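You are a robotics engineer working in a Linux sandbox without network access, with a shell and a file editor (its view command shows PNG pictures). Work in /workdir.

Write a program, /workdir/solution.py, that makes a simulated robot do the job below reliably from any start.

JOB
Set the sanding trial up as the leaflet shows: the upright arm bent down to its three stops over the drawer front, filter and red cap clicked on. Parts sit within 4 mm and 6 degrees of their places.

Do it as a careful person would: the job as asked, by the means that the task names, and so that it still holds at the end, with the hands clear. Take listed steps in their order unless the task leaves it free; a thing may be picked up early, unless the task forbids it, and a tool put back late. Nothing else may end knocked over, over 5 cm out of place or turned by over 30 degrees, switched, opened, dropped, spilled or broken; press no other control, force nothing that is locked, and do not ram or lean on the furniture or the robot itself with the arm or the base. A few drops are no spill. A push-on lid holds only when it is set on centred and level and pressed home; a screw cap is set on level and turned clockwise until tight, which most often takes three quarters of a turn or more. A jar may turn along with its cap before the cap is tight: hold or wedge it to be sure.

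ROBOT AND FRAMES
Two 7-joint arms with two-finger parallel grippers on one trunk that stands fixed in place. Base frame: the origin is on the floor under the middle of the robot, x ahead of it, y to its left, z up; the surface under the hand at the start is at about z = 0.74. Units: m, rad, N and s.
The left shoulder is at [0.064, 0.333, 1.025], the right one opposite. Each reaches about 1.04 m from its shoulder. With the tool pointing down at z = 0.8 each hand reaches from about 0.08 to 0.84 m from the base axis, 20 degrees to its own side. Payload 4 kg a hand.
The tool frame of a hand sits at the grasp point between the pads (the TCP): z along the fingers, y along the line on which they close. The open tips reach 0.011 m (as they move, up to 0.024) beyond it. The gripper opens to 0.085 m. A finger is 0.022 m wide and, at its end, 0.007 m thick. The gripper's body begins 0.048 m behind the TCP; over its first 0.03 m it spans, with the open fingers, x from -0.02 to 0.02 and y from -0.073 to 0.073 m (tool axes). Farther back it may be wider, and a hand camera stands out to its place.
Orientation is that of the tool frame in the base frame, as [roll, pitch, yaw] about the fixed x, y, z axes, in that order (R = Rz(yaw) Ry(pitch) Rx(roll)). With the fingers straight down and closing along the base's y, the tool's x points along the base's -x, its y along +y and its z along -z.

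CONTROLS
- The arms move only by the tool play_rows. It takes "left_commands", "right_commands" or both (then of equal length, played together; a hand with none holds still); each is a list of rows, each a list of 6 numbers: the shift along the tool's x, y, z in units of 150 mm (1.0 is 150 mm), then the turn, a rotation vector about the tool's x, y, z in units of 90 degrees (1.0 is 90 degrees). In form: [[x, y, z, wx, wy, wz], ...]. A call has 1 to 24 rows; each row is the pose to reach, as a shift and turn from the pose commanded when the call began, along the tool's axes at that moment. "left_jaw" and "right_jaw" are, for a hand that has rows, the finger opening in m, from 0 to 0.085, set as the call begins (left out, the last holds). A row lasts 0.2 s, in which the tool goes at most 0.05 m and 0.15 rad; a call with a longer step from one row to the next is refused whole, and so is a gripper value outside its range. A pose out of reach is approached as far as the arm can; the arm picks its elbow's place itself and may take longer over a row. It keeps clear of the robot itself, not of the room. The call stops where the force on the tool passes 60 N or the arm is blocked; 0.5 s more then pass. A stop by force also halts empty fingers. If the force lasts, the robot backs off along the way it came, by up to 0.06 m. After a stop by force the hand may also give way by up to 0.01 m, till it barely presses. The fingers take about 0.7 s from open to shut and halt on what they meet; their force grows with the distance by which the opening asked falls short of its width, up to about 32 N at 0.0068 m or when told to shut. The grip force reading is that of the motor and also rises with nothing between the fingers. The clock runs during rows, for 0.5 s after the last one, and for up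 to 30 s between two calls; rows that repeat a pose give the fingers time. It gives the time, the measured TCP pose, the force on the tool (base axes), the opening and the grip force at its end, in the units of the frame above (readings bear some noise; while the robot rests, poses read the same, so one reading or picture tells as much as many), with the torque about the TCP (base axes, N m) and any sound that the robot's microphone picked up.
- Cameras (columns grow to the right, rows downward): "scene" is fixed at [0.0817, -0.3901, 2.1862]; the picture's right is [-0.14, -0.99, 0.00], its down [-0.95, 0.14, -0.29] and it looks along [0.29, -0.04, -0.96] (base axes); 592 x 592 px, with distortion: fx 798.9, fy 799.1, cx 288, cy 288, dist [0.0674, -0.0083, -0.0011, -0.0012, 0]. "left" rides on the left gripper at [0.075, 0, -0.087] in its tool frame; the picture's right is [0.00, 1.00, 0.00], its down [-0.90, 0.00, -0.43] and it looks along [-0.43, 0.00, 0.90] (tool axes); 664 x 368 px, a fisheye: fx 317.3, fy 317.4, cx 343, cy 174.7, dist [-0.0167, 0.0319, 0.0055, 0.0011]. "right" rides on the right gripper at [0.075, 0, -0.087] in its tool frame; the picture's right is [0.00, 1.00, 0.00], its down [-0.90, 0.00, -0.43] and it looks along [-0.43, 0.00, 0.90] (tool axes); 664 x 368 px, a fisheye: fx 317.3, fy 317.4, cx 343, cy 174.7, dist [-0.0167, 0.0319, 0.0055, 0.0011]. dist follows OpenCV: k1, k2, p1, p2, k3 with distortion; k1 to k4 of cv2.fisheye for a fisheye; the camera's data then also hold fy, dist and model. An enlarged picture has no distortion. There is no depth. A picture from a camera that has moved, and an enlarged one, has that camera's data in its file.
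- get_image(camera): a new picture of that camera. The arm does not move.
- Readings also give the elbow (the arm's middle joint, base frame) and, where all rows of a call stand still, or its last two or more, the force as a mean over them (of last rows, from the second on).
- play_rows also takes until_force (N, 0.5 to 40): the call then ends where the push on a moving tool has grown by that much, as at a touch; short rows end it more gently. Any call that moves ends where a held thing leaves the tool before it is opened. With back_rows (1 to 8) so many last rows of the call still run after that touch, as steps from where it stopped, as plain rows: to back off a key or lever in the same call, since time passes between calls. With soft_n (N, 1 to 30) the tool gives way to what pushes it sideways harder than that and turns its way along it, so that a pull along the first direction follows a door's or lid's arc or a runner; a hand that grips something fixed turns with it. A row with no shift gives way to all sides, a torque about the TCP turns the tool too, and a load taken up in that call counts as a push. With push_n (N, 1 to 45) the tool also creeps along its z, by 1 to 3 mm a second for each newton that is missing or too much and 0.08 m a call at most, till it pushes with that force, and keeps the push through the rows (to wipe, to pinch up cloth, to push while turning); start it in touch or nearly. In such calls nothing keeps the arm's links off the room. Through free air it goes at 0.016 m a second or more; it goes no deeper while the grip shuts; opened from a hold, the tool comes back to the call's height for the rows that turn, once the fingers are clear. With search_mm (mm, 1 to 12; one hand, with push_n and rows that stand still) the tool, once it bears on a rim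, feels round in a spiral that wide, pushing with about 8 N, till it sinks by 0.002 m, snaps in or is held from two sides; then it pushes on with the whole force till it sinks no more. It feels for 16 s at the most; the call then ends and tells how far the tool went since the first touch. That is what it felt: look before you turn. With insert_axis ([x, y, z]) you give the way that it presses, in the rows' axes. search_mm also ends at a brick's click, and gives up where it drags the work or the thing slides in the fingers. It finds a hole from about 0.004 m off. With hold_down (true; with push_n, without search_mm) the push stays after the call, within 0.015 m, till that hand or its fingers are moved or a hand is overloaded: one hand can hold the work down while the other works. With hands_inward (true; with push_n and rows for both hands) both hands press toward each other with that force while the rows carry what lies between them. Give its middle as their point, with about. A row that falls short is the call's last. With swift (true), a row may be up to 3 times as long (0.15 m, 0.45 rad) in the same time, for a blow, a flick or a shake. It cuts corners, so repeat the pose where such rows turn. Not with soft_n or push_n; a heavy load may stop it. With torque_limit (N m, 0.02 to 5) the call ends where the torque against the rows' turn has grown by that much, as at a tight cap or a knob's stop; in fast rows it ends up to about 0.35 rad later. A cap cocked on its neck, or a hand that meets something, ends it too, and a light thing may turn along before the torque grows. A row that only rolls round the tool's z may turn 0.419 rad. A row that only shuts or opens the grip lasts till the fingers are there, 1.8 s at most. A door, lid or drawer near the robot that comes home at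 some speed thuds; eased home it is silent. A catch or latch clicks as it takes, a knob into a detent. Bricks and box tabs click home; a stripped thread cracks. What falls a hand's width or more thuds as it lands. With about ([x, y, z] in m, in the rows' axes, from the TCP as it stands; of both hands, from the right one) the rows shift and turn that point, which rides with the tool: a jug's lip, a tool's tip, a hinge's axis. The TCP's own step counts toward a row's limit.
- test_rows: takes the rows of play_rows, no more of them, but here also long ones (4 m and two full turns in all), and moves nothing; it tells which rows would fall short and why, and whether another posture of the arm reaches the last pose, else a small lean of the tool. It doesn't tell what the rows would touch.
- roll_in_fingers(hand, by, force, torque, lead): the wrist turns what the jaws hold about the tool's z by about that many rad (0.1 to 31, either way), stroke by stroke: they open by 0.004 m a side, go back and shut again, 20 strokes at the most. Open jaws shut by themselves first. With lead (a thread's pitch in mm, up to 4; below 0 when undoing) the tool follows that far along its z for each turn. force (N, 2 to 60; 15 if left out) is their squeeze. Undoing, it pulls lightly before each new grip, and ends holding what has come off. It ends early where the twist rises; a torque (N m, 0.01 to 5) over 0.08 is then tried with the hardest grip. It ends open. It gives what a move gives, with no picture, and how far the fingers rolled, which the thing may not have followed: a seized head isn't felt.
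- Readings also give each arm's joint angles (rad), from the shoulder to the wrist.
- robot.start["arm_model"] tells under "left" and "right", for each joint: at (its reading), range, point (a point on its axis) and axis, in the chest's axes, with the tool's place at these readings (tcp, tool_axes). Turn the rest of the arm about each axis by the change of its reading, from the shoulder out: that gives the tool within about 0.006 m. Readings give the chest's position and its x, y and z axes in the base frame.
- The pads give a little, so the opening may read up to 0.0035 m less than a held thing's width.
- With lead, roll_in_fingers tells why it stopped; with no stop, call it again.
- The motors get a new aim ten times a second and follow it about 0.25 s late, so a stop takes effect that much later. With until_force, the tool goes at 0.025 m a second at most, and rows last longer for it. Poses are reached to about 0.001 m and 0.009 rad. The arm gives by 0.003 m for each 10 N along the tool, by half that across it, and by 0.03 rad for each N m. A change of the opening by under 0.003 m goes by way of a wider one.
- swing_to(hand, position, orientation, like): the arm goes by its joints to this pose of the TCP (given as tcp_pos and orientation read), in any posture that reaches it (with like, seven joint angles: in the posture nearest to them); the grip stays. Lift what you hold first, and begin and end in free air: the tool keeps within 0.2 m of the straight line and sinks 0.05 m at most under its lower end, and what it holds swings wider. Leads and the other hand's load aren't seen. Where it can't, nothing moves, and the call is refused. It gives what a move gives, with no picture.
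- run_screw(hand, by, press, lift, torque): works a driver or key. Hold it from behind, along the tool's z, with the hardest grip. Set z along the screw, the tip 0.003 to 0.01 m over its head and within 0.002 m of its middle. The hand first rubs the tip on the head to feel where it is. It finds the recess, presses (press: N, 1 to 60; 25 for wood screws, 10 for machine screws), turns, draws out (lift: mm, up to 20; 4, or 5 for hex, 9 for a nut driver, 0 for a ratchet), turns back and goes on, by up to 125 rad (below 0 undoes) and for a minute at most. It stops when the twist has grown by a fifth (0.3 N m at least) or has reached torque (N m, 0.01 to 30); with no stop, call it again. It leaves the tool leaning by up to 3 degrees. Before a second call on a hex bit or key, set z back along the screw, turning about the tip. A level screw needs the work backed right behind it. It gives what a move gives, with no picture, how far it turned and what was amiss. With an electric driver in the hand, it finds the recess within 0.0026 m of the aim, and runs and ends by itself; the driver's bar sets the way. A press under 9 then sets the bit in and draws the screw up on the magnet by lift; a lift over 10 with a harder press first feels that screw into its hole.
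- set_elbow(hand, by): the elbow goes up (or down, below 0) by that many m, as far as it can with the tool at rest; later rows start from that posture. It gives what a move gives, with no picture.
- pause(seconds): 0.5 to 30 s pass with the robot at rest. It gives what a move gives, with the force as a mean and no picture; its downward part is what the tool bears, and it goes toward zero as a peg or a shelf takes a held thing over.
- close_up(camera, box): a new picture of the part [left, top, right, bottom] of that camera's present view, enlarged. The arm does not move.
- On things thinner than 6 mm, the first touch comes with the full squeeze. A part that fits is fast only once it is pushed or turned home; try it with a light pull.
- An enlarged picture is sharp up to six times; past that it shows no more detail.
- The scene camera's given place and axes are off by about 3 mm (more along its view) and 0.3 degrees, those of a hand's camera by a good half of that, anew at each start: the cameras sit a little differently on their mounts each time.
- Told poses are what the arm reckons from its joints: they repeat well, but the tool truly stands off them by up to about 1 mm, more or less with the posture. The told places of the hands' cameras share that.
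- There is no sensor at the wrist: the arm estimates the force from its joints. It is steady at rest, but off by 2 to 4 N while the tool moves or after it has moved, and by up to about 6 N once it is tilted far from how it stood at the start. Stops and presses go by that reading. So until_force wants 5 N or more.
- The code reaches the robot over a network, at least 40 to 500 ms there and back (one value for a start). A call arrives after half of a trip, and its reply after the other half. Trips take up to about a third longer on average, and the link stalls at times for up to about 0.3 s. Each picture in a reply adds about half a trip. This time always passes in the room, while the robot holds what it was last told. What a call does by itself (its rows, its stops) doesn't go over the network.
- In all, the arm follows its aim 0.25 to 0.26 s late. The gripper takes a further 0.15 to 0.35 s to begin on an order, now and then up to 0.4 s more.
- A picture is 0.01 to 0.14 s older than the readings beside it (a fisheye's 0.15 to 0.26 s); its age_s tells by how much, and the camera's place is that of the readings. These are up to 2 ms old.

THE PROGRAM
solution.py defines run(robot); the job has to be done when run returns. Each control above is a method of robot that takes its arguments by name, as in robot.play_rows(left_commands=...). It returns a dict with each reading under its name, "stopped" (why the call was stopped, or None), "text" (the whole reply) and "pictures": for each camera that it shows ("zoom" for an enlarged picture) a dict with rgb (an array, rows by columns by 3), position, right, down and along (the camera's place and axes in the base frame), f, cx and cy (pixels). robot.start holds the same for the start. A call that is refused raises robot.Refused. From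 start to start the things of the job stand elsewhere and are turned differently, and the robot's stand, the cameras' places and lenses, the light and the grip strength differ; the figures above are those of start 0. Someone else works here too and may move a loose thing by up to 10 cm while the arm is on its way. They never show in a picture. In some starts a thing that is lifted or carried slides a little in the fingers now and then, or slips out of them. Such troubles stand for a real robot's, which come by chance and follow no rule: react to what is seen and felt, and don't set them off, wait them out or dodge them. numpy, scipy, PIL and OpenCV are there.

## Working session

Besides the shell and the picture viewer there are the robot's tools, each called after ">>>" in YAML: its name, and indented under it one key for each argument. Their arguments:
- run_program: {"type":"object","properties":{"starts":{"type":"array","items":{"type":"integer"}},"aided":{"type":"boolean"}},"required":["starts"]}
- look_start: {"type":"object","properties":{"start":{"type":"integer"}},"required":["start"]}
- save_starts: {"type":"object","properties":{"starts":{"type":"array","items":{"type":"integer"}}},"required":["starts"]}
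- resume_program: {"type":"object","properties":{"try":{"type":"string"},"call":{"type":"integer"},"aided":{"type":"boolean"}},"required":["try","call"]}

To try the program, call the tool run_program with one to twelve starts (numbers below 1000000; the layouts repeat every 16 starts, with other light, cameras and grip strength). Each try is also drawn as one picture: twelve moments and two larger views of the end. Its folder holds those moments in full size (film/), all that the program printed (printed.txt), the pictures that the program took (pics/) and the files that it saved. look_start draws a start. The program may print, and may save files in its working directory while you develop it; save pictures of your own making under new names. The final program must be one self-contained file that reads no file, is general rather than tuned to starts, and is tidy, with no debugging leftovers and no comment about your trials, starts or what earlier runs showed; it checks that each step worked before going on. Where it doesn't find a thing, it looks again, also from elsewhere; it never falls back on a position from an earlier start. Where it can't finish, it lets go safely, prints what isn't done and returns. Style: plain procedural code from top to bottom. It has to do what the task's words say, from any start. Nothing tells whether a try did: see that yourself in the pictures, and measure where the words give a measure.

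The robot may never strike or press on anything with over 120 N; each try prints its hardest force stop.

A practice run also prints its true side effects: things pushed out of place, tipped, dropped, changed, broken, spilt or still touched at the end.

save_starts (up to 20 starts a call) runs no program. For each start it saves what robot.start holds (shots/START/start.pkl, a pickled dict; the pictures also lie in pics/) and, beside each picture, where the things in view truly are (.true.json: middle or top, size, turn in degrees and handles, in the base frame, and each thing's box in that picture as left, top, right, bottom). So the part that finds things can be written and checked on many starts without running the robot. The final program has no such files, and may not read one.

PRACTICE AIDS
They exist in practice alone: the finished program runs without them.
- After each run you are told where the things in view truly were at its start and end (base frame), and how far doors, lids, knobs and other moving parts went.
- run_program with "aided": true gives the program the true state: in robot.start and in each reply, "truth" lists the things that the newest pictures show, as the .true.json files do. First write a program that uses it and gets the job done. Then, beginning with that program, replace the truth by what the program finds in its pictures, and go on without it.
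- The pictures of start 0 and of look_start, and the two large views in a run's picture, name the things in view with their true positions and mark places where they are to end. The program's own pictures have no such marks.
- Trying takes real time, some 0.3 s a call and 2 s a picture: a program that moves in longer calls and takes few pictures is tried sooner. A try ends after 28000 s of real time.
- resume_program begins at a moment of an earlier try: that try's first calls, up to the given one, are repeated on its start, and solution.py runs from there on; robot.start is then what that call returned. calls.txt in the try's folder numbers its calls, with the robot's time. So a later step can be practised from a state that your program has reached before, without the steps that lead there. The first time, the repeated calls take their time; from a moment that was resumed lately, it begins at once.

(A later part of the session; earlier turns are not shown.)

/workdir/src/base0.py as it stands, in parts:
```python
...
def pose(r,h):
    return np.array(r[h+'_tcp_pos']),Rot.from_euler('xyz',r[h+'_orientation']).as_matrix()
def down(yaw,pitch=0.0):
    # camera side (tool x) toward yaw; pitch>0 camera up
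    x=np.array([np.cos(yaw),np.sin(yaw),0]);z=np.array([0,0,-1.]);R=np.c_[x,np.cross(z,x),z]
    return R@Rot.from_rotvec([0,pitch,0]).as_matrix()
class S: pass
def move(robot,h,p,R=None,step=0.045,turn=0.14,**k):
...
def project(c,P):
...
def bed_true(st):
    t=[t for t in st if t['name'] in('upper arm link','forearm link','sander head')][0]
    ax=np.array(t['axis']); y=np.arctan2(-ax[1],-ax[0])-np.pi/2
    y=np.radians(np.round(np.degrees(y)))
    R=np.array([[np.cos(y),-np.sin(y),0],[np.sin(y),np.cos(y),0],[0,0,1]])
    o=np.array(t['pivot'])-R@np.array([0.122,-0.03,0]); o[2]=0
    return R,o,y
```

```bash
cd /workdir; cut -c1-260 runs/004_start8/printed.txt | head -40; cut -c1-150 runs/004_start8/calls.txt | head -12; ls runs/004_start8/pics/*.png; python3 -c "
import cv2,numpy as np,glob
fs=sorted(glob.glob('runs/004_start8/pics/*zoom*.png'))
ims=[cv2.imread(f) for f in fs]
cv2.imwrite('my/a.png',np.vstack([np.hstack([ims[0],ims[1]]),np.hstack([ims[4],ims[5]])]))
"
```

```text
<class 'list'> [{'name': 'bench dog', 'centre': [0.315, -0.122, 0.754], 'size': [0.016, 0.016, 0.028], 'yaw': 46.0, 'tilt': 0, 'foot_top_z': [0.74, 0.768]}, {'name': 'bench dog', 'centre': [0.34, -0.297, 0.754], 'size': [0.016, 0.016, 0.028], 'yaw': 87.0, 'til
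move left [0.5284 0.1275 1.25  ] err [ -0.4  -0.4 -39.7] 0.0 None [] t 2.11 clk 2.4 F [-1.2, 0.0, 1.0] q [0.3, 0.6, -0.368, 0.511, 0.232, 2.051, 2.641]
move right [ 0.4942 -0.227   1.25  ] err [-0.1  0.1 -1.8] 0.13 None [] t 3.71 clk 6.6 F [0.8, -0.5, -1.0] q [0.227, 0.408, -0.007, 0.677, 0.002, 2.053, 2.909]
clock: 6.6
left_tcp_pos: [0.528, 0.1272, 1.2103]
left_orientation: [3.142, 0.0, -3.14]
left_force: [-1.1, 0.8, 0.8]
left_moment: [-0.19, -0.22, -0.11]
left_opening: 0.0852
left_finger_force: 0.1
left_joint angles: [0.3, 0.6, -0.368, 0.511, 0.232, 2.051, 2.641]
left_elbow: [0.287, 0.266, 1.373]
right_tcp_pos: [0.4941, -0.2269, 1.2482]
right_orientation: [3.14, 0.004, 3.141]
right_force: [0.8, -0.5, -1.0]
right_moment: [0.03, 0.15, 0.2]
right_opening: 0.0852
right_finger_force: 0.1
right_joint angles: [0.227, 0.408, -0.007, 0.677, 0.002, 2.053, 2.909]
right_elbow: [0.224, -0.2979, 1.4108]
right joints allow a turn about the tool's z of: [5.934, -0.175]
chest position: [-0.0, -0.0, 1.0248]
chest axes: [[1.0, 0.0, 0.0], [0.0, 1.0, 0.0], [0.0, 0.0, 1.0]]
dict_keys(['stopped', 'text', 'clock', 'left_tcp_pos', 'left_orientation', 'left_force', 'left_moment', 'left_opening', 'left_finger_force', 'left_joint angles', 'left_elbow', 'right_tcp_pos', 'right_orientation', 'right_force', 'right_moment', 'right_opening'
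move right [ 0.35 -0.5   1.25] err [16.1 30.8  0.2] 0.1 None [] t 3.37 clk 10.4 F [0.3, -0.8, 0.0] q [-1.323, 0.429, -1.641, 1.063, 0.49, 2.054, 3.061]
move left [0.43 0.12 1.25] err [ 0.3 -0.2  0. ] 0.23 None [] t 1.07 clk 11.8 F [0.2, 0.4, 0.9] q [0.312, 0.374, -0.41, 0.756, 0.168, 2.033, 2.517]
move left [0.43 0.12 0.95] err [-1.2 -0.3 -0.1] 0.35 None [] t 2.26 clk 14.1 F [-0.1, -0.4, 1.0] q [0.215, 0.41, -0.421, 1.712, 0.187, 1.061, 2.443]
zoom left [107.  42. 468. 242.] (664, 664, 3) 464.3 456.8 398.9 [ 0.4319  0.001  -0.902 ] [ 0.4312  0.0013 -0.9023] 1.66
zoom left [289. 151. 397. 211.] (664, 664, 3) 1915.2 332.7 293.7 [ 0.4316  0.0011 -0.9021] [ 0.4318  0.001  -0.9021] 1.42
zoom left [351. 112. 568. 232.] (664, 664, 3) 786.8 -20.2 341.2 [ 0.4317  0.0011 -0.9021] [ 0.4316  0.0011 -0.9021] 1.49
zoom left [414. 112. 631. 232.] (664, 664, 3) 634.6 -144.8 339.7 [ 0.4317  0.0011 -0.9021] [ 0.4317  0.0011 -0.9021] 1.55
zoom left [444. 155. 661. 275.] (664, 664, 3) 537.7 -177.9 224.2 [ 0.4317  0.0011 -0.9021] [ 0.4317  0.0011 -0.9021] 1.53
zoom left [254. 239. 363. 299.] (664, 664, 3) 1797.1 545.8 -237.8 [ 0.4317  0.0011 -0.9021] [ 0.4317  0.0011 -0.9021] 1.52
left hand would fall short: row 1 (row 1: joint 6 at its end (1 is at the shoulder); short by 0.002 m and 0.332 rad; no clear posture reaches the last pose from here; it does with the tool turned by [-0.052, -0.192, 0.175] rad about the base axes) 0.5577979087
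left hand would fall short: row 1, 2 (row 1: joint 6, 7 at its end (1 is at the shoulder); short by 0.002 m and 1.344 rad; another posture of the arm reaches the last pose) dict_keys(['stopped', 'text', 'left hand would fall short', 'truth', 'pictures'])
move left [0.48 0.14 1.  ] err [0.4 0.4 0.6] 0.26 None [] t 2.3 clk 25.1 F [-1.8, -0.2, 2.1] q [-0.461, 0.578, -0.393, 1.855, -0.948, 1.141, 2.279]
refused [181.09284783382813, -191.23427348724186, 505.8754565294803, -11.234273487241865] -191.23427348724186 is not a number from 0 to 368
zoom left [182.   8. 506. 188.] (664, 664, 3) 529.1 329.1 489.3 [ 0.0037 -0.5691 -0.8223] [ 0.0036 -0.5692 -0.8222] 1.81
1.1064081192016602 clock: 28.5
left_tcp_pos: [0.4807, 0.1406, 1.0004]
1 2.4 s play_rows
2 6.6 s play_rows
3 10.4 s play_rows
4 11.8 s play_rows
5 14.1 s play_rows
6 14.4 s get_image
7 15.0 s close_up
8 15.6 s get_image
9 16.2 s close_up
10 16.8 s get_image
11 17.3 s close_up
12 17.9 s get_image
runs/004_start8/pics/000_left.png
runs/004_start8/pics/000_right.png
runs/004_start8/pics/000_scene.png
runs/004_start8/pics/008_left.png
runs/004_start8/pics/009_zoom.png
runs/004_start8/pics/010_left.png
runs/004_start8/pics/011_zoom.png
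runs/004_start8/pics/012_left.png
runs/004_start8/pics/013_zoom.png
runs/004_start8/pics/015_left.png
runs/004_start8/pics/016_zoom.png
runs/004_start8/pics/017_left.png
runs/004_start8/pics/018_zoom.png
runs/004_start8/pics/019_left.png
runs/004_start8/pics/020_zoom.png
runs/004_start8/pics/025_left.png
runs/004_start8/pics/026_left.png
runs/004_start8/pics/027_zoom.png
```

View /workdir/my/a.png

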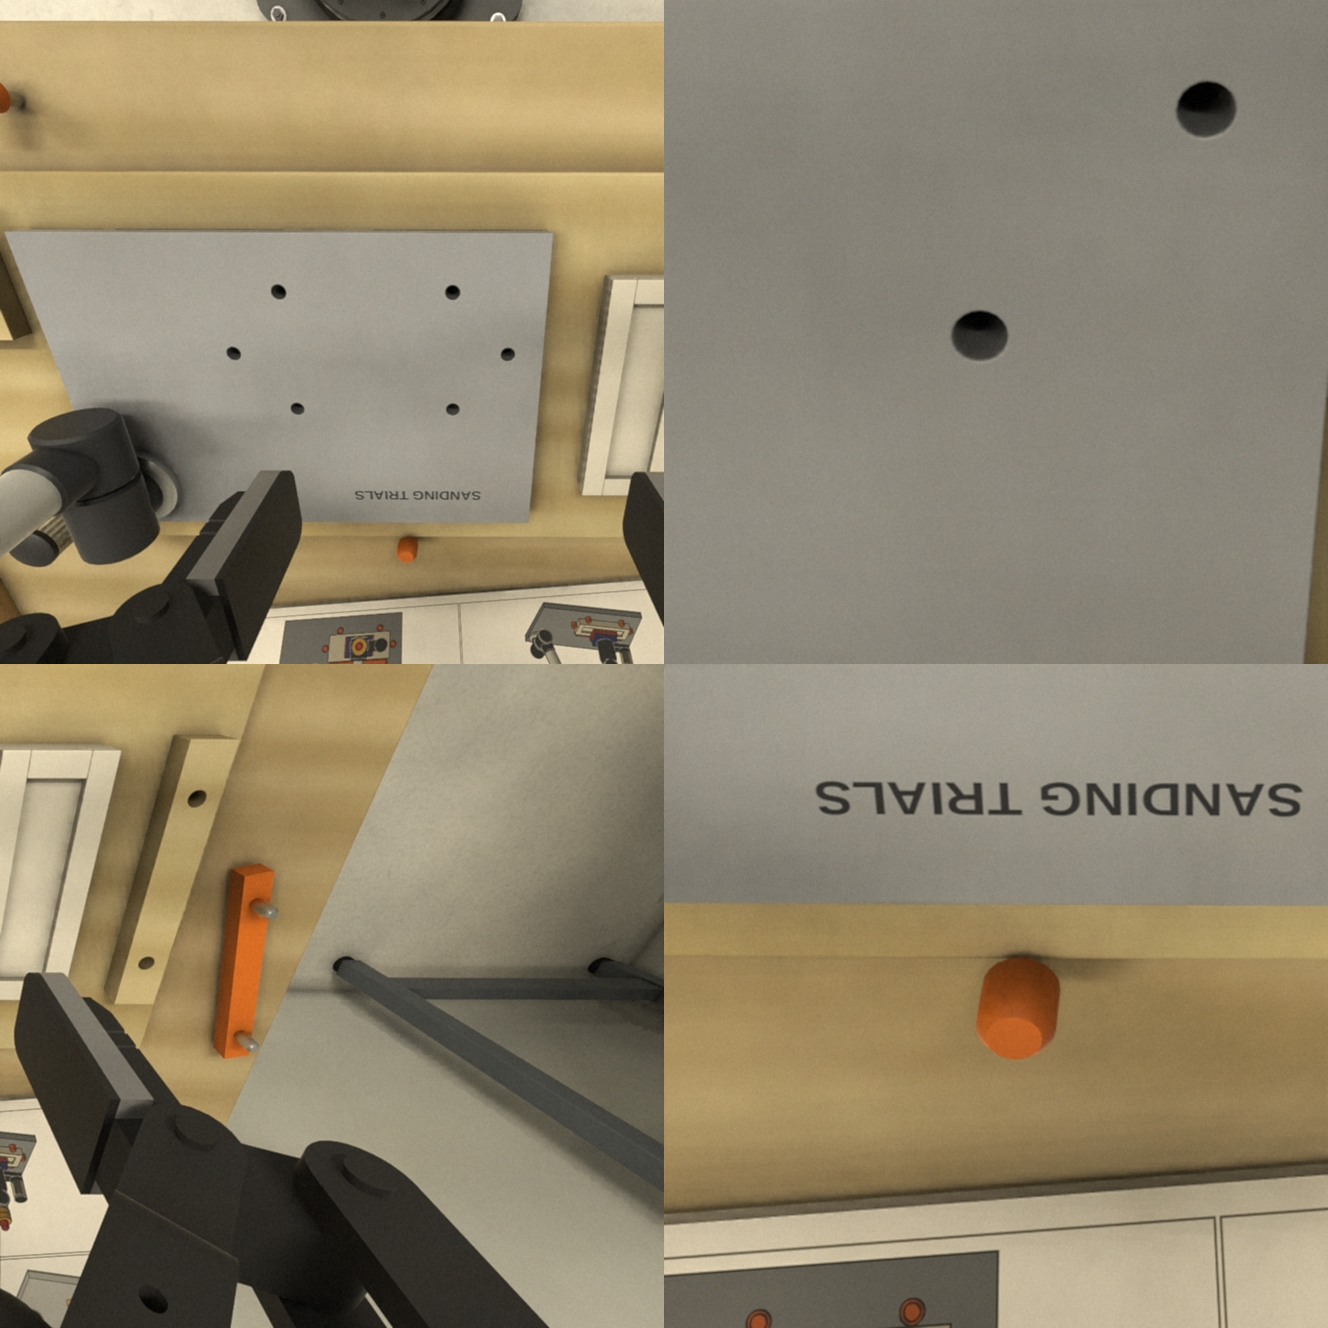

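```bash
cd /workdir; cat src/base0.py > solution.py; cat >> solution.py <<'E'
def run(robot):
    S.r=robot.start
    B,o,yaw=bed_true(S.r['truth']); W=lambda *p:B@np.array(p)+o
    for h in('left','right'):
        p,R=pose(S.r,h); move(robot,h,[p[0],p[1],1.2])
    move(robot,'left',[0.45,0.45,1.15])
    move(robot,'right',[0.45,-0.4,1.15])
    sc=robot.start['pictures']['scene']
    def z(P,half):
        u=project(sc,P)[0]; b=np.clip([u[0]-half,u[1]-half,u[0]+half,u[1]+half],0,592)
        robot.close_up(camera='scene',box=[float(v) for v in b])
    z(W(0.13,0,1.09),100); z(W(0.13,0,0.87),110)
    z(W(0.187,0.098,0.777),45); z(W(0.255,0.11,0.76),45); z(W(0.277,-0.126,0.754),45); z(W(0.342,0.038,0.746),45);z(W(0.22,-0.08,0.76),70)
    move(robot,'right',W(0.33,0.0,1.1)); move(robot,'right',W(0.33,0.0,0.83),down(np.pi))
    robot.get_image(camera='scene')
    move(robot,'right',W(0.33,0.0,0.83),down(-np.pi/2),right_jaw=0.02)
    robot.get_image(camera='scene')
E
```

```text
(no output)
```

>>> run_program:
  starts: [5]
  aided: true

```text
start 5: the program ran to its end; ended at 16 s after 16 calls; force stops 0; side effects: none; picture: runs/005_start5/film.png
truly, at the start (base frame, m): bench dog middle [0.342, -0.284, 0.754], turned 167.0 degrees; bench dog middle [0.404, -0.198, 0.766], turned 45.0 degrees; bench dog middle [0.586, -0.214, 0.754], turned 105.0 degrees; bench dog middle [0.254, -0.257, 0.754], turned -78.0 degrees; back fence middle [0.418, 0.415, 0.748], turned 178.0 degrees; primed drawer front middle [0.38, 0.235, 0.761], turned 0.0 degrees; ring weight middle [0.582, -0.143, 0.746], turned 33.0 degrees; ring weight middle [0.418, -0.322, 0.746], turned 147.0 degrees; keeper cap middle [0.49, -0.235, 0.761], turned 56.0 degrees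; dust filter middle [0.478, -0.167, 0.777], turned -90.0 degrees; forearm link middle [0.439, -0.102, 1.015], turned to -0.0 degrees (shut 0.0, open 90.0); upper arm link middle [0.401, -0.102, 0.874], turned to -0.0 degrees (shut 0.0, open 20.0); sander head middle [0.351, -0.104, 1.117], turned to -0.0 degrees (shut 0.0, open 70.0); leaflet middle [0.648, 0.138, 0.873], turned -83.0 degrees; door rail middle [0.565, -0.302, 0.749], turned 0.0 degrees; door rail middle [0.565, -0.378, 0.749], turned 0.0 degrees
truly, at the end (base frame, m): bench dog middle [0.342, -0.284, 0.754], turned 167.0 degrees; bench dog middle [0.404, -0.198, 0.766], turned 45.0 degrees; bench dog middle [0.586, -0.214, 0.754], turned 105.0 degrees; bench dog middle [0.254, -0.257, 0.754], turned -78.0 degrees; back fence middle [0.418, 0.415, 0.748], turned 178.0 degrees; primed drawer front middle [0.38, 0.235, 0.761], turned 0.0 degrees; ring weight middle [0.582, -0.143, 0.746], turned 33.0 degrees; ring weight middle [0.418, -0.322, 0.746], turned 147.0 degrees; keeper cap middle [0.49, -0.235, 0.761], turned 56.0 degrees; dust filter middle [0.478, -0.167, 0.777], turned -90.0 degrees; door rail middle [0.565, -0.302, 0.749], turned 0.0 degrees; door rail middle [0.565, -0.378, 0.749], turned 0.0 degrees; upper arm link middle [0.401, -0.102, 0.874], turned to -0.0 degrees (shut 0.0, open 20.0); plain stile middle [0.605, -0.454, 0.749], turned 0.0 degrees; forearm link middle [0.439, -0.102, 1.015], turned to -0.0 degrees (shut 0.0, open 90.0); trial bed middle [0.38, 0.02, 0.788], turned -90.0 degrees
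truly, parts that move: forearm link turns from 0 (shut) to 90 (open) degrees: -0 at the start, -0 to -0 on the way, -0 at the end; upper arm link turns from 0 (shut) to 20 (open) degrees: -0 at the start, -0 to -0 on the way, -0 at the end; sander head turns from 0 (shut) to 70 (open) degrees: -0 at the start, -0 to -0 on the way, -0 at the end
move left [0.53   0.1208 1.2   ] err [-0.5  0.1  0.8] 0.25 None [] t 1.34 clk 1.5 F [1.7, -0.8, -1.3] q [0.258, 0.613, -0.522, 0.55, 0.321, 2.021, 2.588]
move right [ 0.471  -0.2714  1.2   ] err [-0.5  0.1  0.1] 0.17 None [] t 1.32 clk 3.3 F [-3.5, -0.2, 1.2] q [-0.527, 0.555, -1.445, 1.026, 0.602, 1.963, 2.503]
move left [0.45 0.45 1.15] err [ 0.4 -0.7  0. ] 0.38 None [] t 1.9 clk 5.8 F [2.5, 1.1, 0.8] q [-1.026, 0.435, -1.206, 1.241, 0.405, 1.721, 3.061]
move right [ 0.45 -0.4   1.15] err [-0.2  0.3  0.5] 0.27 None [] t 1.73 clk 7.2 F [-1.3, 1.1, 0.7] q [-0.997, 0.604, -1.606, 1.274, 0.625, 1.831, 2.712]
move right [ 0.38 -0.31  1.1 ] err [ 0.2 -0.4 -1. ] 0.57 None [] t 0.98 clk 10.1 F [-1.7, 1.1, -0.7] q [-1.103, 0.485, -1.747, 1.642, 0.482, 1.59, 2.482]
move right [ 0.38 -0.31  0.83] err [-1.9  1.8  0.4] 0.52 None [] t 1.85 clk 12.1 F [-1.7, 1.9, 0.6] q [-0.735, 0.757, -1.187, 2.192, 0.953, 0.887, 2.08]
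move right [ 0.38 -0.31  0.83] err [ 0.1  0.3 -0.2] 2.33 None [] t 3.76 clk 15.9 F [-0.5, 0.9, -0.3] q [-0.621, 1.67, -2.098, 2.203, 1.332, 2.049, 3.061]
```

```bash
cd /workdir; ls runs/005_start5/pics/*.png; cat > my/mont.py <<'E'
import cv2,numpy as np,sys
def mont(ims,out,cols=2,size=None):
    ims=[cv2.imread(i) if isinstance(i,str) else i for i in ims]
    if size: ims=[cv2.resize(i,(size,int(size*i.shape[0]/i.shape[1])),interpolation=cv2.INTER_AREA) for i in ims]
    h=max(i.shape[0] for i in ims); w=max(i.shape[1] for i in ims)
    rows=-(-len(ims)//cols)
    g=np.zeros((rows*h,cols*w,3),np.uint8)
    for k,i in enumerate(ims): g[k//cols*h:k//cols*h+i.shape[0],k%cols*w:k%cols*w+i.shape[1]]=i
    cv2.imwrite(out,g)
if __name__=='__main__':
    mont(sys.argv[4:],sys.argv[1],int(sys.argv[2]),int(sys.argv[3]) or None)
E
P=runs/005_start5/pics; python3 my/mont.py my/a.png 3 480 $P/*zoom.png $P/01*scene.png
```

```text
runs/005_start5/pics/000_left.png
runs/005_start5/pics/000_right.png
runs/005_start5/pics/000_scene.png
runs/005_start5/pics/006_zoom.png
runs/005_start5/pics/007_zoom.png
runs/005_start5/pics/008_zoom.png
runs/005_start5/pics/009_zoom.png
runs/005_start5/pics/010_zoom.png
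runs/005_start5/pics/011_zoom.png
runs/005_start5/pics/012_zoom.png
runs/005_start5/pics/016_scene.png
runs/005_start5/pics/018_scene.png
```

View /workdir/my/a.png

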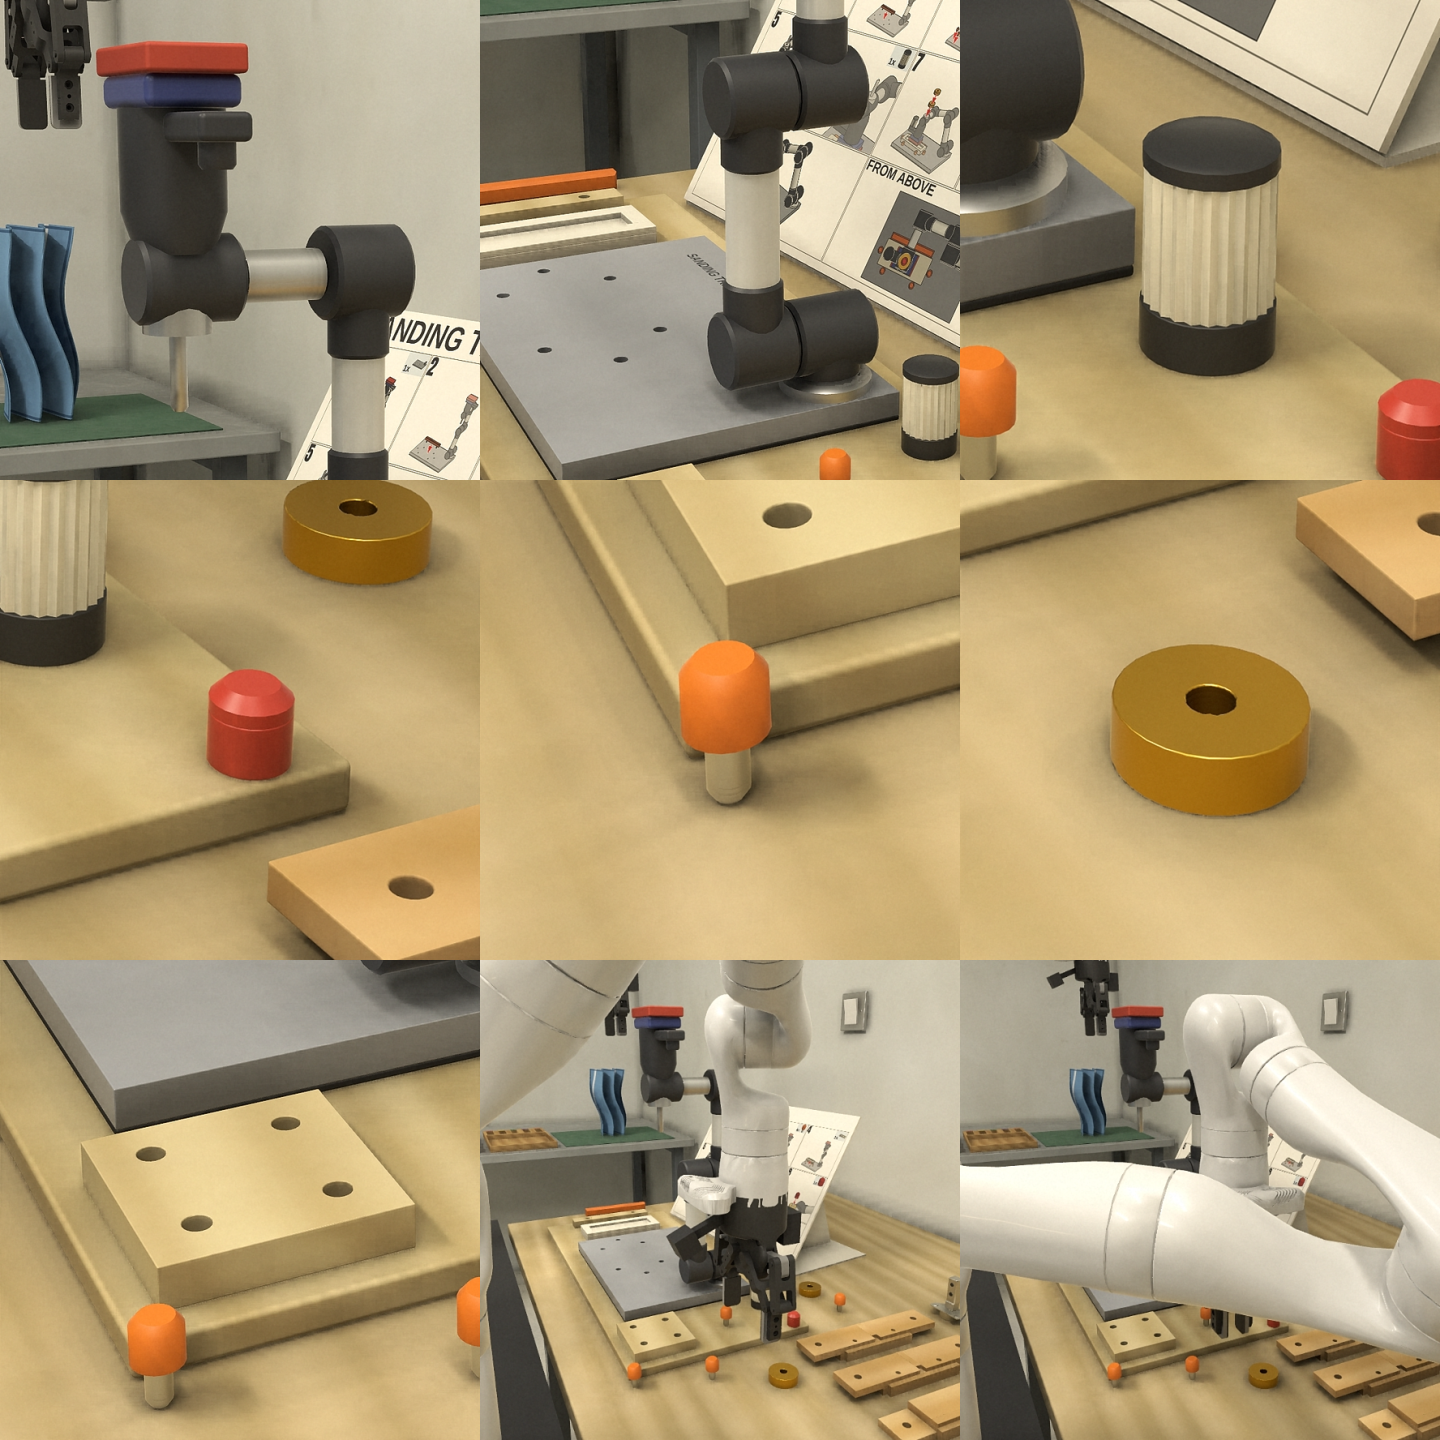

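```bash
cd /workdir; cat > my/geo.py <<'E'
import json,cv2,numpy as np,sys
sys.path.insert(0,'/workdir/src')
from base0 import project
def load(f):
    c=json.load(open(f.replace('.png','.json')))
    for k in('position','right','down','along','dist'):
        if k in c: c[k]=np.array(c[k],float)
    c['rgb']=cv2.imread(f)[...,::-1].copy()
    return c
def ray(c,u):
    u=np.atleast_2d(np.array(u,float))
    x=(u[:,0]-c['cx'])/c['f']; y=(u[:,1]-c['cy'])/c.get('fy',c['f'])
    d=x[:,None]*c['right']+y[:,None]*c['down']+c['along']
    return d/np.linalg.norm(d,axis=1)[:,None]
def onplane(c,u,n,d0):
    d=ray(c,u); n=np.array(n,float)
    return c['position']+d*((d0-c['position']@n)/(d@n))[:,None]
def tobed(c,o,yaw):
    y=np.radians(yaw);R=np.array([[np.cos(y),-np.sin(y),0],[np.sin(y),np.cos(y),0],[0,0,1]])
    c=dict(c); c['position']=R.T@(c['position']-np.array([o[0],o[1],0]))
    for k in('right','down','along'): c[k]=R.T@c[k]
    return c
def darkblobs(c,th=0.55,amin=20,amax=4000):
    g=cv2.cvtColor(c['rgb'],cv2.COLOR_RGB2GRAY).astype(np.float32)
    bg=cv2.morphologyEx(g,cv2.MORPH_CLOSE,np.ones((75,75)))
    m=(g<th*bg).astype(np.uint8)
    out=[]
    for k in cv2.findContours(m,cv2.RETR_EXTERNAL,cv2.CHAIN_APPROX_NONE)[0]:
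        a=cv2.contourArea(k)
        if amin<a<amax and len(k)>5:
            e=cv2.fitEllipse(k)
            if a>0.85*np.pi/4*e[1][0]*e[1][1]: out.append((e,k[:,0]))
    return out
E
cat > my/t1.py <<'E'
from geo import *
np.set_printoptions(precision=4,suppress=True)
for f,o,y in[('runs/004_start8/pics/009_zoom.png',(0.48,0.02),-90),('runs/004_start8/pics/011_zoom.png',(0.48,0.02),-90),('runs/003_start7/pics/013_zoom.png',(0.495,-0.467),-135),('runs/005_start5/pics/007_zoom.png',(0.38,0.02),-90),('runs/005_start5/pics/012_zoom.png',(0.38,0.02),-90),('runs/004_start8/pics/016_zoom.png',(0.48,0.02),-90)]:
    c=tobed(load(f),o,y); print(f,c['position'])
    for e,k in darkblobs(c,0.7):
        P=onplane(c,k,[0,0,1],0.768); m=onplane(c,e[0],[0,0,1],0.768)[0]
        print('  ',m,np.linalg.norm(P-m,axis=1).mean().round(4))
c=tobed(load('runs/004_start8/pics/009_zoom.png'),(0.48,0.02),-90)
print(onplane(c,[(5,232),(553,234),(529,522)],[0,0,1],0.768))
c=tobed(load('runs/005_start5/pics/006_zoom.png'),(0.38,0.02),-90); s=592/480
print(c['position'])
def ax(c,pts,y): 
    for n,u in pts: print(n,onplane(c,np.array(u)*s,[1,0,0],y)[0])
ax(c,[('post tip',(180,412)),('post l',(171,380)),('post r',(188,380)),('post base',(178,333)),('collar l',(142,328)),('collar r',(211,328)),('hub top',(178,235)),('hub bot',(178,320)),('body l',(119,160)),('body r',(227,160)),('hub2 r',(415,270)),('hub2 top',(360,225)),('tube l',(332,400)),('tube r',(385,400))],0.122)
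ax(c,[('pad top l',(140,44)),('pad top r',(248,44)),('pad bot r',(248,71)),('blue bot r',(241,107)),],0.122+0.04)
for x in(0.19,0.2,0.21):
  ax(c,[('brk top l',(185,113)),('brk top r',(252,113)),('brk bot r',(252,140))],x)
ax(c,[('port l',(197,160)),('port r',(236,160)),('port end',(216,168))],0.19)
print('pad far corner',onplane(c,np.array((96,48))*s,[0,1,0],-0.055))
print('pad near corner',onplane(c,np.array((140,44))*s,[0,1,0],-0.055))
E
PYTHONPATH=my python3 my/t1.py
```

```text
Traceback (most recent call last):
  File "/workdir/my/t1.py", line 1, in <module>
    from geo import *
  File "/workdir/my/geo.py", line 1, in <module>
    import json,cv2,numpy as np,sys
ModuleNotFoundError: No module named 'cv2'
```

```bash
cd /workdir; echo $PYTHONPATH; python3 my/t1.py
```

```text
runs/004_start8/pics/009_zoom.png [-0.0998 -0.126   1.0375]
   [0.2155 0.1276 0.768 ] 0.0217
   [-0.0912  0.0794  0.768 ] 0.0032
   [-0.0972  0.0101  0.768 ] 0.0041
   [0.0037 0.0099 0.768 ] 0.0041
   [-0.1312 -0.0277  0.768 ] 0.0041
   [ 0.0372 -0.0281  0.768 ] 0.0041
   [-0.0973 -0.0657  0.768 ] 0.0041
   [ 0.0035 -0.0659  0.768 ] 0.0041
   [-0.0173 -0.1932  0.768 ] 0.0022
runs/004_start8/pics/011_zoom.png [-0.0998 -0.126   1.0374]
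   [-0.0974  0.0101  0.768 ] 0.0043
   [-0.1312 -0.0278  0.768 ] 0.0044
runs/003_start7/pics/013_zoom.png [ 0.1162 -0.2384  1.8469]
   [ 0.1868 -0.0561  0.768 ] 0.0044
   [ 0.0024 -0.0685  0.768 ] 0.0041
   [ 0.0357 -0.031   0.768 ] 0.0041
   [0.0021 0.0062 0.768 ] 0.0042
   [-0.0973 -0.0689  0.768 ] 0.0042
   [-0.1309 -0.0315  0.768 ] 0.0042
   [-0.0975  0.006   0.768 ] 0.0042
   [-0.092   0.0736  0.768 ] 0.0033
   [-0.0323  0.1019  0.768 ] 0.0527
   [-0.0058  0.2063  0.768 ] 0.0333
runs/005_start5/pics/007_zoom.png [ 0.8241 -0.2848  1.1347]
   [ 0.0362 -0.0273  0.768 ] 0.004
   [ 0.0023 -0.065   0.768 ] 0.0038
   [0.0027 0.0105 0.768 ] 0.0041
   [-0.098 -0.065  0.768] 0.0039
   [-0.0983  0.0109  0.768 ] 0.004
   [-0.1318 -0.0271  0.768 ] 0.0037
   [-0.2855  0.0514  0.768 ] 0.0044
runs/005_start5/pics/012_zoom.png [ 0.8241 -0.2848  1.1347]
   [ 0.239  -0.1001  0.768 ] 0.0044
   [ 0.2391 -0.0551  0.768 ] 0.0045
   [ 0.194  -0.0999  0.768 ] 0.0045
   [ 0.1941 -0.055   0.768 ] 0.0044
runs/004_start8/pics/016_zoom.png [-0.0998 -0.126   1.0374]
   [-0.2929  0.0518  0.768 ] 0.0045
   [-0.2927 -0.0486  0.768 ] 0.0045
[[ 0.148  -0.0982  0.768 ]
 [-0.1529 -0.0976  0.768 ]
 [-0.1535  0.1036  0.768 ]]
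[ 0.8241 -0.2848  1.1347]
post tip [ 0.122  -0.028   1.0113]
post l [ 0.122  -0.032   1.0264]
post r [ 0.122  -0.0237  1.0259]
post base [ 0.122  -0.028   1.0477]
collar l [ 0.122  -0.0452  1.0509]
collar r [ 0.122  -0.0117  1.0492]
hub top [ 0.122  -0.0267  1.0916]
hub bot [ 0.122  -0.0278  1.0536]
body l [ 0.122  -0.0532  1.1245]
body r [ 0.122  -0.0023  1.1241]
hub2 r [0.122  0.0949 1.0719]
hub2 top [0.122 0.065 1.094]
tube l [0.122  0.0502 1.0115]
tube r [0.122  0.0791 1.0095]
pad top l [ 0.162  -0.0557  1.1708]
pad top r [ 0.162  -0.0079  1.1718]
pad bot r [ 0.162  -0.0081  1.161 ]
blue bot r [ 0.162  -0.0116  1.1464]
brk top l [ 0.19   -0.0474  1.1435]
brk top r [ 0.19   -0.0183  1.1436]
brk bot r [ 0.19   -0.0185  1.133 ]
brk top l [ 0.2    -0.0511  1.1433]
brk top r [ 0.2    -0.0225  1.1435]
brk bot r [ 0.2    -0.0227  1.133 ]
brk top l [ 0.21   -0.0549  1.1432]
brk top r [ 0.21   -0.0267  1.1433]
brk bot r [ 0.21   -0.0269  1.1331]
port l [ 0.19   -0.0427  1.1252]
port r [ 0.19   -0.0257  1.1251]
port end [ 0.19   -0.0345  1.122 ]
pad far corner [[ 0.1007 -0.055   1.172 ]]
pad near corner [[ 0.1599 -0.055   1.1709]]
```

```bash
cd /workdir
cat > src/kin0.py <<'E'
def fk(model,q):
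    R=np.eye(3);t=np.zeros(3);pts=[];axs=[]
    for p,a,q0,qi in zip(model['point'],model['axis'],model['at'],q):
        p=R@np.array(p)+t; a=R@np.array(a); a/=np.linalg.norm(a)
        D=Rot.from_rotvec(a*(qi-q0)).as_matrix()
        R=D@R; t=D@(t-p)+p; pts.append(p); axs.append(a)
    o=np.array([0,0,1.0247])
    return R@np.array(model['tcp'])+t+o,R@np.array(model['tool_axes']).T,np.array(pts)+o,np.array(axs)
def ik(model,p,R,q):
    q=np.array(q,float)
    for i in range(200):
        p1,R1,pts,axs=fk(model,q)
        e=np.r_[p-p1,Rot.from_matrix(R@R1.T).as_rotvec()]
        if np.linalg.norm(e)<1e-5: break
        J=np.r_[np.cross(axs,p1-pts).T,axs.T]
        d=J.T@np.linalg.solve(J@J.T+1e-4*np.eye(6),e)
        q+=d*min(1,0.1/np.abs(d).max())
    return q
E
cat src/base0.py src/kin0.py > solution.py; cat >> solution.py <<'E'
def swing(robot,h,p,R,q0):
    m=robot.start['arm_model'][h]
    q=ik(m,np.array(p),R,q0); t=time.time()
    try: S.r=robot.swing_to(hand=h,position=list(p),orientation=list(Rot.from_matrix(R).as_euler('xyz')),like=list(q))
    except robot.Refused as e: print('REF',e); return
    p1,R1=pose(S.r,h)
    print('swing',h,q.round(2),'got',np.round(np.array(S.r[h+'_joint angles'])-q,3),'err',(1000*(p1-p)).round(1),np.degrees(Rot.from_matrix(R1.T@R).magnitude()).round(2),'fk',(1000*(fk(m,S.r[h+'_joint angles'])[0]-p1)).round(1),round(time.time()-t,1),S.r['clock'],S.r['stopped'])
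def run(robot):
    print('T0',time.time())
    S.r=robot.start
    for h in('left','right'):
        p,R=pose(S.r,h); move(robot,h,[p[0],p[1],1.2])
    move(robot,'left',[0.4,0.3,1.2])
    move(robot,'right',[0.4,-0.35,1.2])
    swing(robot,'left',[0.35,0.35,1.2],down(np.pi),[0,0.4,0,1.2,0,1.5,2.9])
    swing(robot,'left',[0.35,0.35,1.2],down(0),[0,0.4,0,1.2,0,1.5,0])
    swing(robot,'right',[0.35,-0.45,1.2],down(0),[0,0.4,0,1.2,0,1.5,0])
    swing(robot,'left',[0.38,0.40,1.0],down(0),S.r['left_joint angles'])
    sc=robot.start['pictures']['scene']
    def z(P,half):
        u=project(sc,P)[0]; b=np.clip([u[0]-half,u[1]-half,u[0]+half,u[1]+half],0,592)
        r=robot.close_up(camera='scene',box=[float(v) for v in b]); print('POSE',pose(S.r,'left'),S.r['left_opening'])
    swing(robot,'left',[0.38,0.40,0.85],down(0),S.r['left_joint angles'])
    z([0.38,0.4,0.97],170)
    swing(robot,'left',[0.38,0.40,0.85],down(np.pi/2),S.r['left_joint angles'])
    z([0.38,0.4,0.97],170)
    for j in(0.04,0.016,0.0):
        S.r=robot.play_rows(left_commands=[[0]*6],left_jaw=j); z([0.38,0.4,0.9],100)
    print('T1',time.time())
E
```

```text
(no output)
```

>>> run_program:
  starts: [10,4]

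```text
start 10: the program ran to its end; ended at 43 s after 18 calls; force stops 0; side effects: none; picture: runs/006_start10/film.png
truly, at the start (base frame, m): bench dog middle [0.272, -0.327, 0.754], turned 68.0 degrees; bench dog middle [0.589, -0.214, 0.754], turned 56.0 degrees; bench dog middle [0.568, -0.165, 0.754], turned 175.0 degrees; bench dog middle [0.287, -0.137, 0.754], turned -41.0 degrees; back fence middle [0.332, 0.346, 0.748], turned 16.0 degrees; primed drawer front middle [0.43, 0.185, 0.761], turned 0.0 degrees; ring weight middle [0.269, -0.203, 0.746], turned -121.0 degrees; ring weight middle [0.453, -0.399, 0.746], turned 156.0 degrees; keeper cap middle [0.531, -0.31, 0.749], turned 12.0 degrees; dust filter middle [0.528, -0.217, 0.777], turned -90.0 degrees; sander head middle [0.401, -0.154, 1.117], turned to -0.0 degrees (shut 0.0, open 70.0); forearm link middle [0.489, -0.152, 1.015], turned to -0.0 degrees (shut 0.0, open 90.0); upper arm link middle [0.451, -0.152, 0.874], turned to -0.0 degrees (shut 0.0, open 20.0); door rail middle [0.615, -0.352, 0.749], turned 0.0 degrees; door rail middle [0.615, -0.428, 0.749], turned 0.0 degrees; trial bed middle [0.43, -0.03, 0.788], turned -90.0 degrees
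truly, at the end (base frame, m): bench dog middle [0.272, -0.327, 0.754], turned 68.0 degrees; bench dog middle [0.589, -0.214, 0.754], turned 56.0 degrees; bench dog middle [0.568, -0.165, 0.754], turned 175.0 degrees; bench dog middle [0.287, -0.137, 0.754], turned -41.0 degrees; back fence middle [0.332, 0.346, 0.748], turned 16.0 degrees; primed drawer front middle [0.43, 0.185, 0.761], turned 0.0 degrees; ring weight middle [0.269, -0.203, 0.746], turned -121.0 degrees; ring weight middle [0.453, -0.399, 0.746], turned 156.0 degrees; keeper cap middle [0.531, -0.31, 0.749], turned 12.0 degrees; dust filter middle [0.528, -0.217, 0.777], turned -90.0 degrees; sander head middle [0.401, -0.154, 1.117], turned to -0.0 degrees (shut 0.0, open 70.0); forearm link middle [0.489, -0.152, 1.015], turned to -0.0 degrees (shut 0.0, open 90.0); trial arm kit board middle [0.43, -0.005, 0.753], turned -90.0 degrees
truly, parts that move: sander head turns from 0 (shut) to 70 (open) degrees: -0 at the start, -0 to -0 on the way, -0 at the end; forearm link turns from 0 (shut) to 90 (open) degrees: -0 at the start, -0 to -0 on the way, -0 at the end; upper arm link turns from 0 (shut) to 20 (open) degrees: -0 at the start, -0 to -0 on the way, -0 at the end
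0.97, -0.55, 1.976, -2.602]
move left [0.4 0.3 1.2] err [-0.2 -0.7  0.4] 0.17 None [] t 1.48 clk 4.9 F [1.8, 1.4, 1.2] q [-0.131, 0.089, -0.244, 1.274, 0.019, 1.78, 3.032]
move right [ 0.4  -0.35  1.2 ] err [ 0.1 -0.1 -0.1] 0.24 None [] t 1.06 clk 6.2 F [-0.1, 0.6, 1.2] q [1.14, 0.248, 1.611, 1.316, -0.257, 1.824, -2.733]
swing left [-0.09 -0.04 -0.01  1.4  -0.    1.78  3.22] got [ 1.207 -0.1    1.027  0.024  0.124  0.008 -0.156] err [-0.1  0.5  0.4] 0.1 fk [-0.1 -0.4 -0.1] 4.8 10.1 None
swing left [-0.06 -0.04  0.01  1.41  0.    1.78  0.07] got [ 0.068 -0.004  0.058  0.005  0.004 -0.002 -0.005] err [-0.4 -0.6  0.2] 0.31 fk [-0.1 -0.5 -0.4] 6.6 19.4 None
swing right [-0.28  0.01  0.12  1.35 -0.    1.78  0.4 ] got [ 0.395 -0.009  0.399  0.011  0.001 -0.001  0.001] err [ 0.4  0.2 -0.4] 0.16 fk [-0.1 -0.6  0. ] 7.1 29.2 None
swing left [-0.08  0.1   0.16  1.91 -0.02  1.13  0.24] got [-0.008  0.002 -0.009 -0.001  0.001 -0.     0.   ] err [ 0.1 -0.1 -0.4] 0.16 fk [0.3 0.1 0.1] 2.4 31.8 None
swing left [-0.12  0.36  0.13  2.18 -0.08  0.61  0.3 ] got [-0.005  0.003 -0.006 -0.003  0.001  0.001  0.   ] err [ 0.1  0.6 -0.1] 0.16 fk [ 0.9 -0.7 -0.2] 1.7 34.1 None
POSE (array([0.3801, 0.4006, 0.8499]), array([[ 9.99996000e-01, -1.99918381e-03, -2.00080919e-03],
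       [-1.99999467e-03, -9.99997919e-01, -4.03345590e-04],
       [-1.99999867e-03,  4.07345584e-04, -9.99997917e-01]])) 0.0853
swing left [ 0.21  0.39  0.55  2.19 -0.34  0.64 -0.98] got [-0.003  0.    -0.004 -0.001  0.004 -0.    -0.006] err [-0.2 -0.5 -0.1] 0.14 fk [ 0.1  0.5 -0.1] 3.7 38.8 None
POSE (array([0.3798, 0.3995, 0.8499]), array([[ 1.79632583e-03,  9.99997118e-01, -1.59265035e-03],
       [ 9.99998387e-01, -1.79632355e-03,  2.86092357e-06],
       [ 1.08420217e-19, -1.59265292e-03, -9.99998732e-01]])) 0.0853
POSE (array([0.3797, 0.3995, 0.8499]), array([[ 1.79632583e-03,  9.99997118e-01, -1.59265035e-03],
       [ 9.99998387e-01, -1.79632355e-03,  2.86092357e-06],
       [ 1.08420217e-19, -1.59265292e-03, -9.99998732e-01]])) 0.0405
POSE (array([0.3797, 0.3995, 0.8499]), array([[ 1.79632583e-03,  9.99997118e-01, -1.59265035e-03],
       [ 9.99998387e-01, -1.79632355e-03,  2.86092357e-06],
       [ 1.08420217e-19, -1.59265292e-03, -9.99998732e-01]])) 0.0165
POSE (array([0.3797, 0.3995, 0.8499]), array([[ 1.79632583e-03,  9.99997118e-01, -1.59265035e-03],
       [ 9.99998387e-01, -1.79632355e-03,  2.86092357e-06],
       [ 1.08420217e-19, -1.59265292e-03, -9.99998732e-01]])) 0.0
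T1 1798026491.9936435

start 4: the program ran to its end; ended at 48 s after 18 calls; force stops 0; side effects: none; picture: runs/006_start4/film.png
truly, at the start (base frame, m): bench dog middle [0.377, -0.009, 0.754], turned -33.0 degrees; bench dog middle [0.463, -0.204, 0.754], turned 165.0 degrees; bench dog middle [0.506, -0.222, 0.754], turned 39.0 degrees; bench dog middle [0.569, -0.186, 0.766], turned 28.0 degrees; back fence middle [0.469, 0.434, 0.754], turned -17.0 degrees; primed drawer front middle [0.559, 0.295, 0.761], turned -4.0 degrees; ring weight middle [0.378, -0.238, 0.746], turned 167.0 degrees; ring weight middle [0.744, -0.116, 0.746], turned -154.0 degrees; keeper cap middle [0.651, -0.178, 0.761], turned 25.0 degrees; dust filter middle [0.628, -0.117, 0.777], turned -90.0 degrees; sander head middle [0.501, -0.054, 1.117], turned to -0.0 degrees (shut 0.0, open 70.0); forearm link middle [0.589, -0.052, 1.015], turned to -0.0 degrees (shut 0.0, open 90.0); upper arm link middle [0.551, -0.052, 0.874], turned to -0.0 degrees (shut 0.0, open 20.0); trial arm kit board middle [0.53, 0.095, 0.753], turned -90.0 degrees; trial bed middle [0.53, 0.07, 0.788], turned -90.0 degrees; leaflet middle [0.782, 0.141, 0.873], turned -90.0 degrees
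truly, at the end (base frame, m): bench dog middle [0.377, -0.009, 0.754], turned -33.0 degrees; bench dog middle [0.463, -0.204, 0.754], turned 165.0 degrees; bench dog middle [0.506, -0.222, 0.754], turned 39.0 degrees; bench dog middle [0.569, -0.186, 0.766], turned 28.0 degrees; back fence middle [0.469, 0.434, 0.754], turned -17.0 degrees; primed drawer front middle [0.559, 0.295, 0.761], turned -4.0 degrees; ring weight middle [0.378, -0.238, 0.746], turned 167.0 degrees; ring weight middle [0.744, -0.116, 0.746], turned -154.0 degrees; keeper cap middle [0.651, -0.178, 0.761], turned 25.0 degrees; dust filter middle [0.628, -0.117, 0.777], turned -90.0 degrees; trial arm kit board middle [0.53, 0.095, 0.753], turned -90.0 degrees; trial bed middle [0.53, 0.07, 0.788], turned -90.0 degrees; sander head middle [0.501, -0.054, 1.117], turned to -0.0 degrees (shut 0.0, open 70.0)
truly, parts that move: sander head turns from 0 (shut) to 70 (open) degrees: -0 at the start, -0 to -0 on the way, -0 at the end; forearm link turns from 0 (shut) to 90 (open) degrees: -0 at the start, -0 to -0 on the way, -0 at the end; upper arm link turns from 0 (shut) to 20 (open) degrees: -0 at the start, -0 to -0 on the way, -0 at the end
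] q [0.009, 0.367, -0.384, 0.935, 0.141, 1.861, 2.812]
move right [ 0.4076 -0.2142  1.2   ] err [-0.8 -0.6 -0.1] 0.06 None [] t 1.22 clk 3.1 F [-1.5, 0.3, -0.6] q [-0.524, 0.333, -1.285, 1.192, 0.332, 1.834, 2.487]
move left [0.4 0.3 1.2] err [0.1 0.4 0.7] 0.13 None [] t 1.43 clk 4.8 F [-0.9, -0.2, 0.1] q [-0.223, 0.094, -0.349, 1.271, 0.031, 1.78, 3.021]
move right [ 0.4  -0.35  1.2 ] err [0.1 0.5 0.5] 0.13 None [] t 1.48 clk 6.5 F [0.3, 1.0, -1.1] q [-1.058, 0.288, -1.396, 1.257, 0.29, 1.817, 2.885]
swing left [-0.09 -0.04 -0.01  1.4  -0.    1.78  3.22] got [ 1.201 -0.098  1.022  0.024  0.125  0.007 -0.158] err [0.  0.  0.2] 0.23 fk [ 0.1  0.1 -0. ] 4.9 11.0 None
swing left [-0.06 -0.04  0.01  1.41  0.    1.78  0.07] got [-0.     0.003 -0.003 -0.003  0.002  0.003  0.001] err [ 0.  -0.2  0.1] 0.3 fk [ 0.2  0.3 -0.2] 7.3 20.7 None
swing right [-0.28  0.01  0.12  1.35 -0.    1.78  0.4 ] got [-0.277  0.005 -0.285 -0.003  0.006 -0.003 -0.003] err [-0.4 -0.2  0.1] 0.29 fk [-0.3  0.5 -0.5] 6.9 28.9 None
swing left [-0.14  0.1   0.09  1.91 -0.01  1.13  0.23] got [-0.008 -0.001 -0.002  0.001 -0.006 -0.002  0.012] err [ 0.1  0.3 -0.1] 0.37 fk [ 0.3 -0.2  0.3] 3.1 31.9 None
swing left [-0.16  0.36  0.08  2.18 -0.05  0.6   0.27] got [-0.009  0.001 -0.004  0.    -0.005 -0.003  0.011] err [ 0.   0.2 -0.1] 0.37 fk [ 0.5  0.5 -0.2] 2.1 34.5 None
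POSE (array([0.38  , 0.4002, 0.8499]), array([[ 0.99999   , -0.00400913,  0.00198159],
       [-0.00399998, -0.99998142, -0.0046006 ],
       [ 0.002     ,  0.00459263, -0.99998745]])) 0.0853
swing left [ 0.17  0.38  0.5   2.19 -0.31  0.64 -1.02] got [-0.008  0.    -0.006 -0.    -0.003  0.002  0.009] err [-0.3  0.  -0.1] 0.37 fk [-0.1 -0.2 -0.2] 3.6 40.0 None
POSE (array([0.3797, 0.4   , 0.8499]), array([[ 0.00379627,  0.9999915 , -0.00161162],
       [ 0.99998029, -0.00380428, -0.00499389],
       [-0.00499998, -0.00159263, -0.99998623]])) 0.0853
POSE (array([0.3798, 0.4   , 0.8499]), array([[ 0.00379627,  0.9999915 , -0.00161162],
       [ 0.99998029, -0.00380428, -0.00499389],
       [-0.00499998, -0.00159263, -0.99998623]])) 0.04
POSE (array([0.3798, 0.4001, 0.8499]), array([[ 0.00379627,  0.9999915 , -0.00161162],
       [ 0.99998029, -0.00380428, -0.00499389],
       [-0.00499998, -0.00159263, -0.99998623]])) 0.0159
POSE (array([0.3798, 0.4001, 0.8499]), array([[ 0.00379627,  0.9999915 , -0.00161162],
       [ 0.99998029, -0.00380428, -0.00499389],
       [-0.00499998, -0.00159263, -0.99998623]])) 0.0
T1 1798026497.091867
```

```bash
cd /workdir; grep '^T[01]' runs/006_start*/printed.txt; python3 my/mont.py my/a.png 3 0 runs/006_start4/pics/*zoom.png runs/006_start10/pics/*zoom.png; python3 -c "
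import cv2; im=cv2.imread('my/a.png'); cv2.imwrite('my/a.png',im[:1184])"
```

```text
runs/006_start10/printed.txt:T0 1798026449.0431113
runs/006_start10/printed.txt:T1 1798026491.9936435
runs/006_start4/printed.txt:T0 1798026448.2343588
runs/006_start4/printed.txt:T1 1798026497.091867
```

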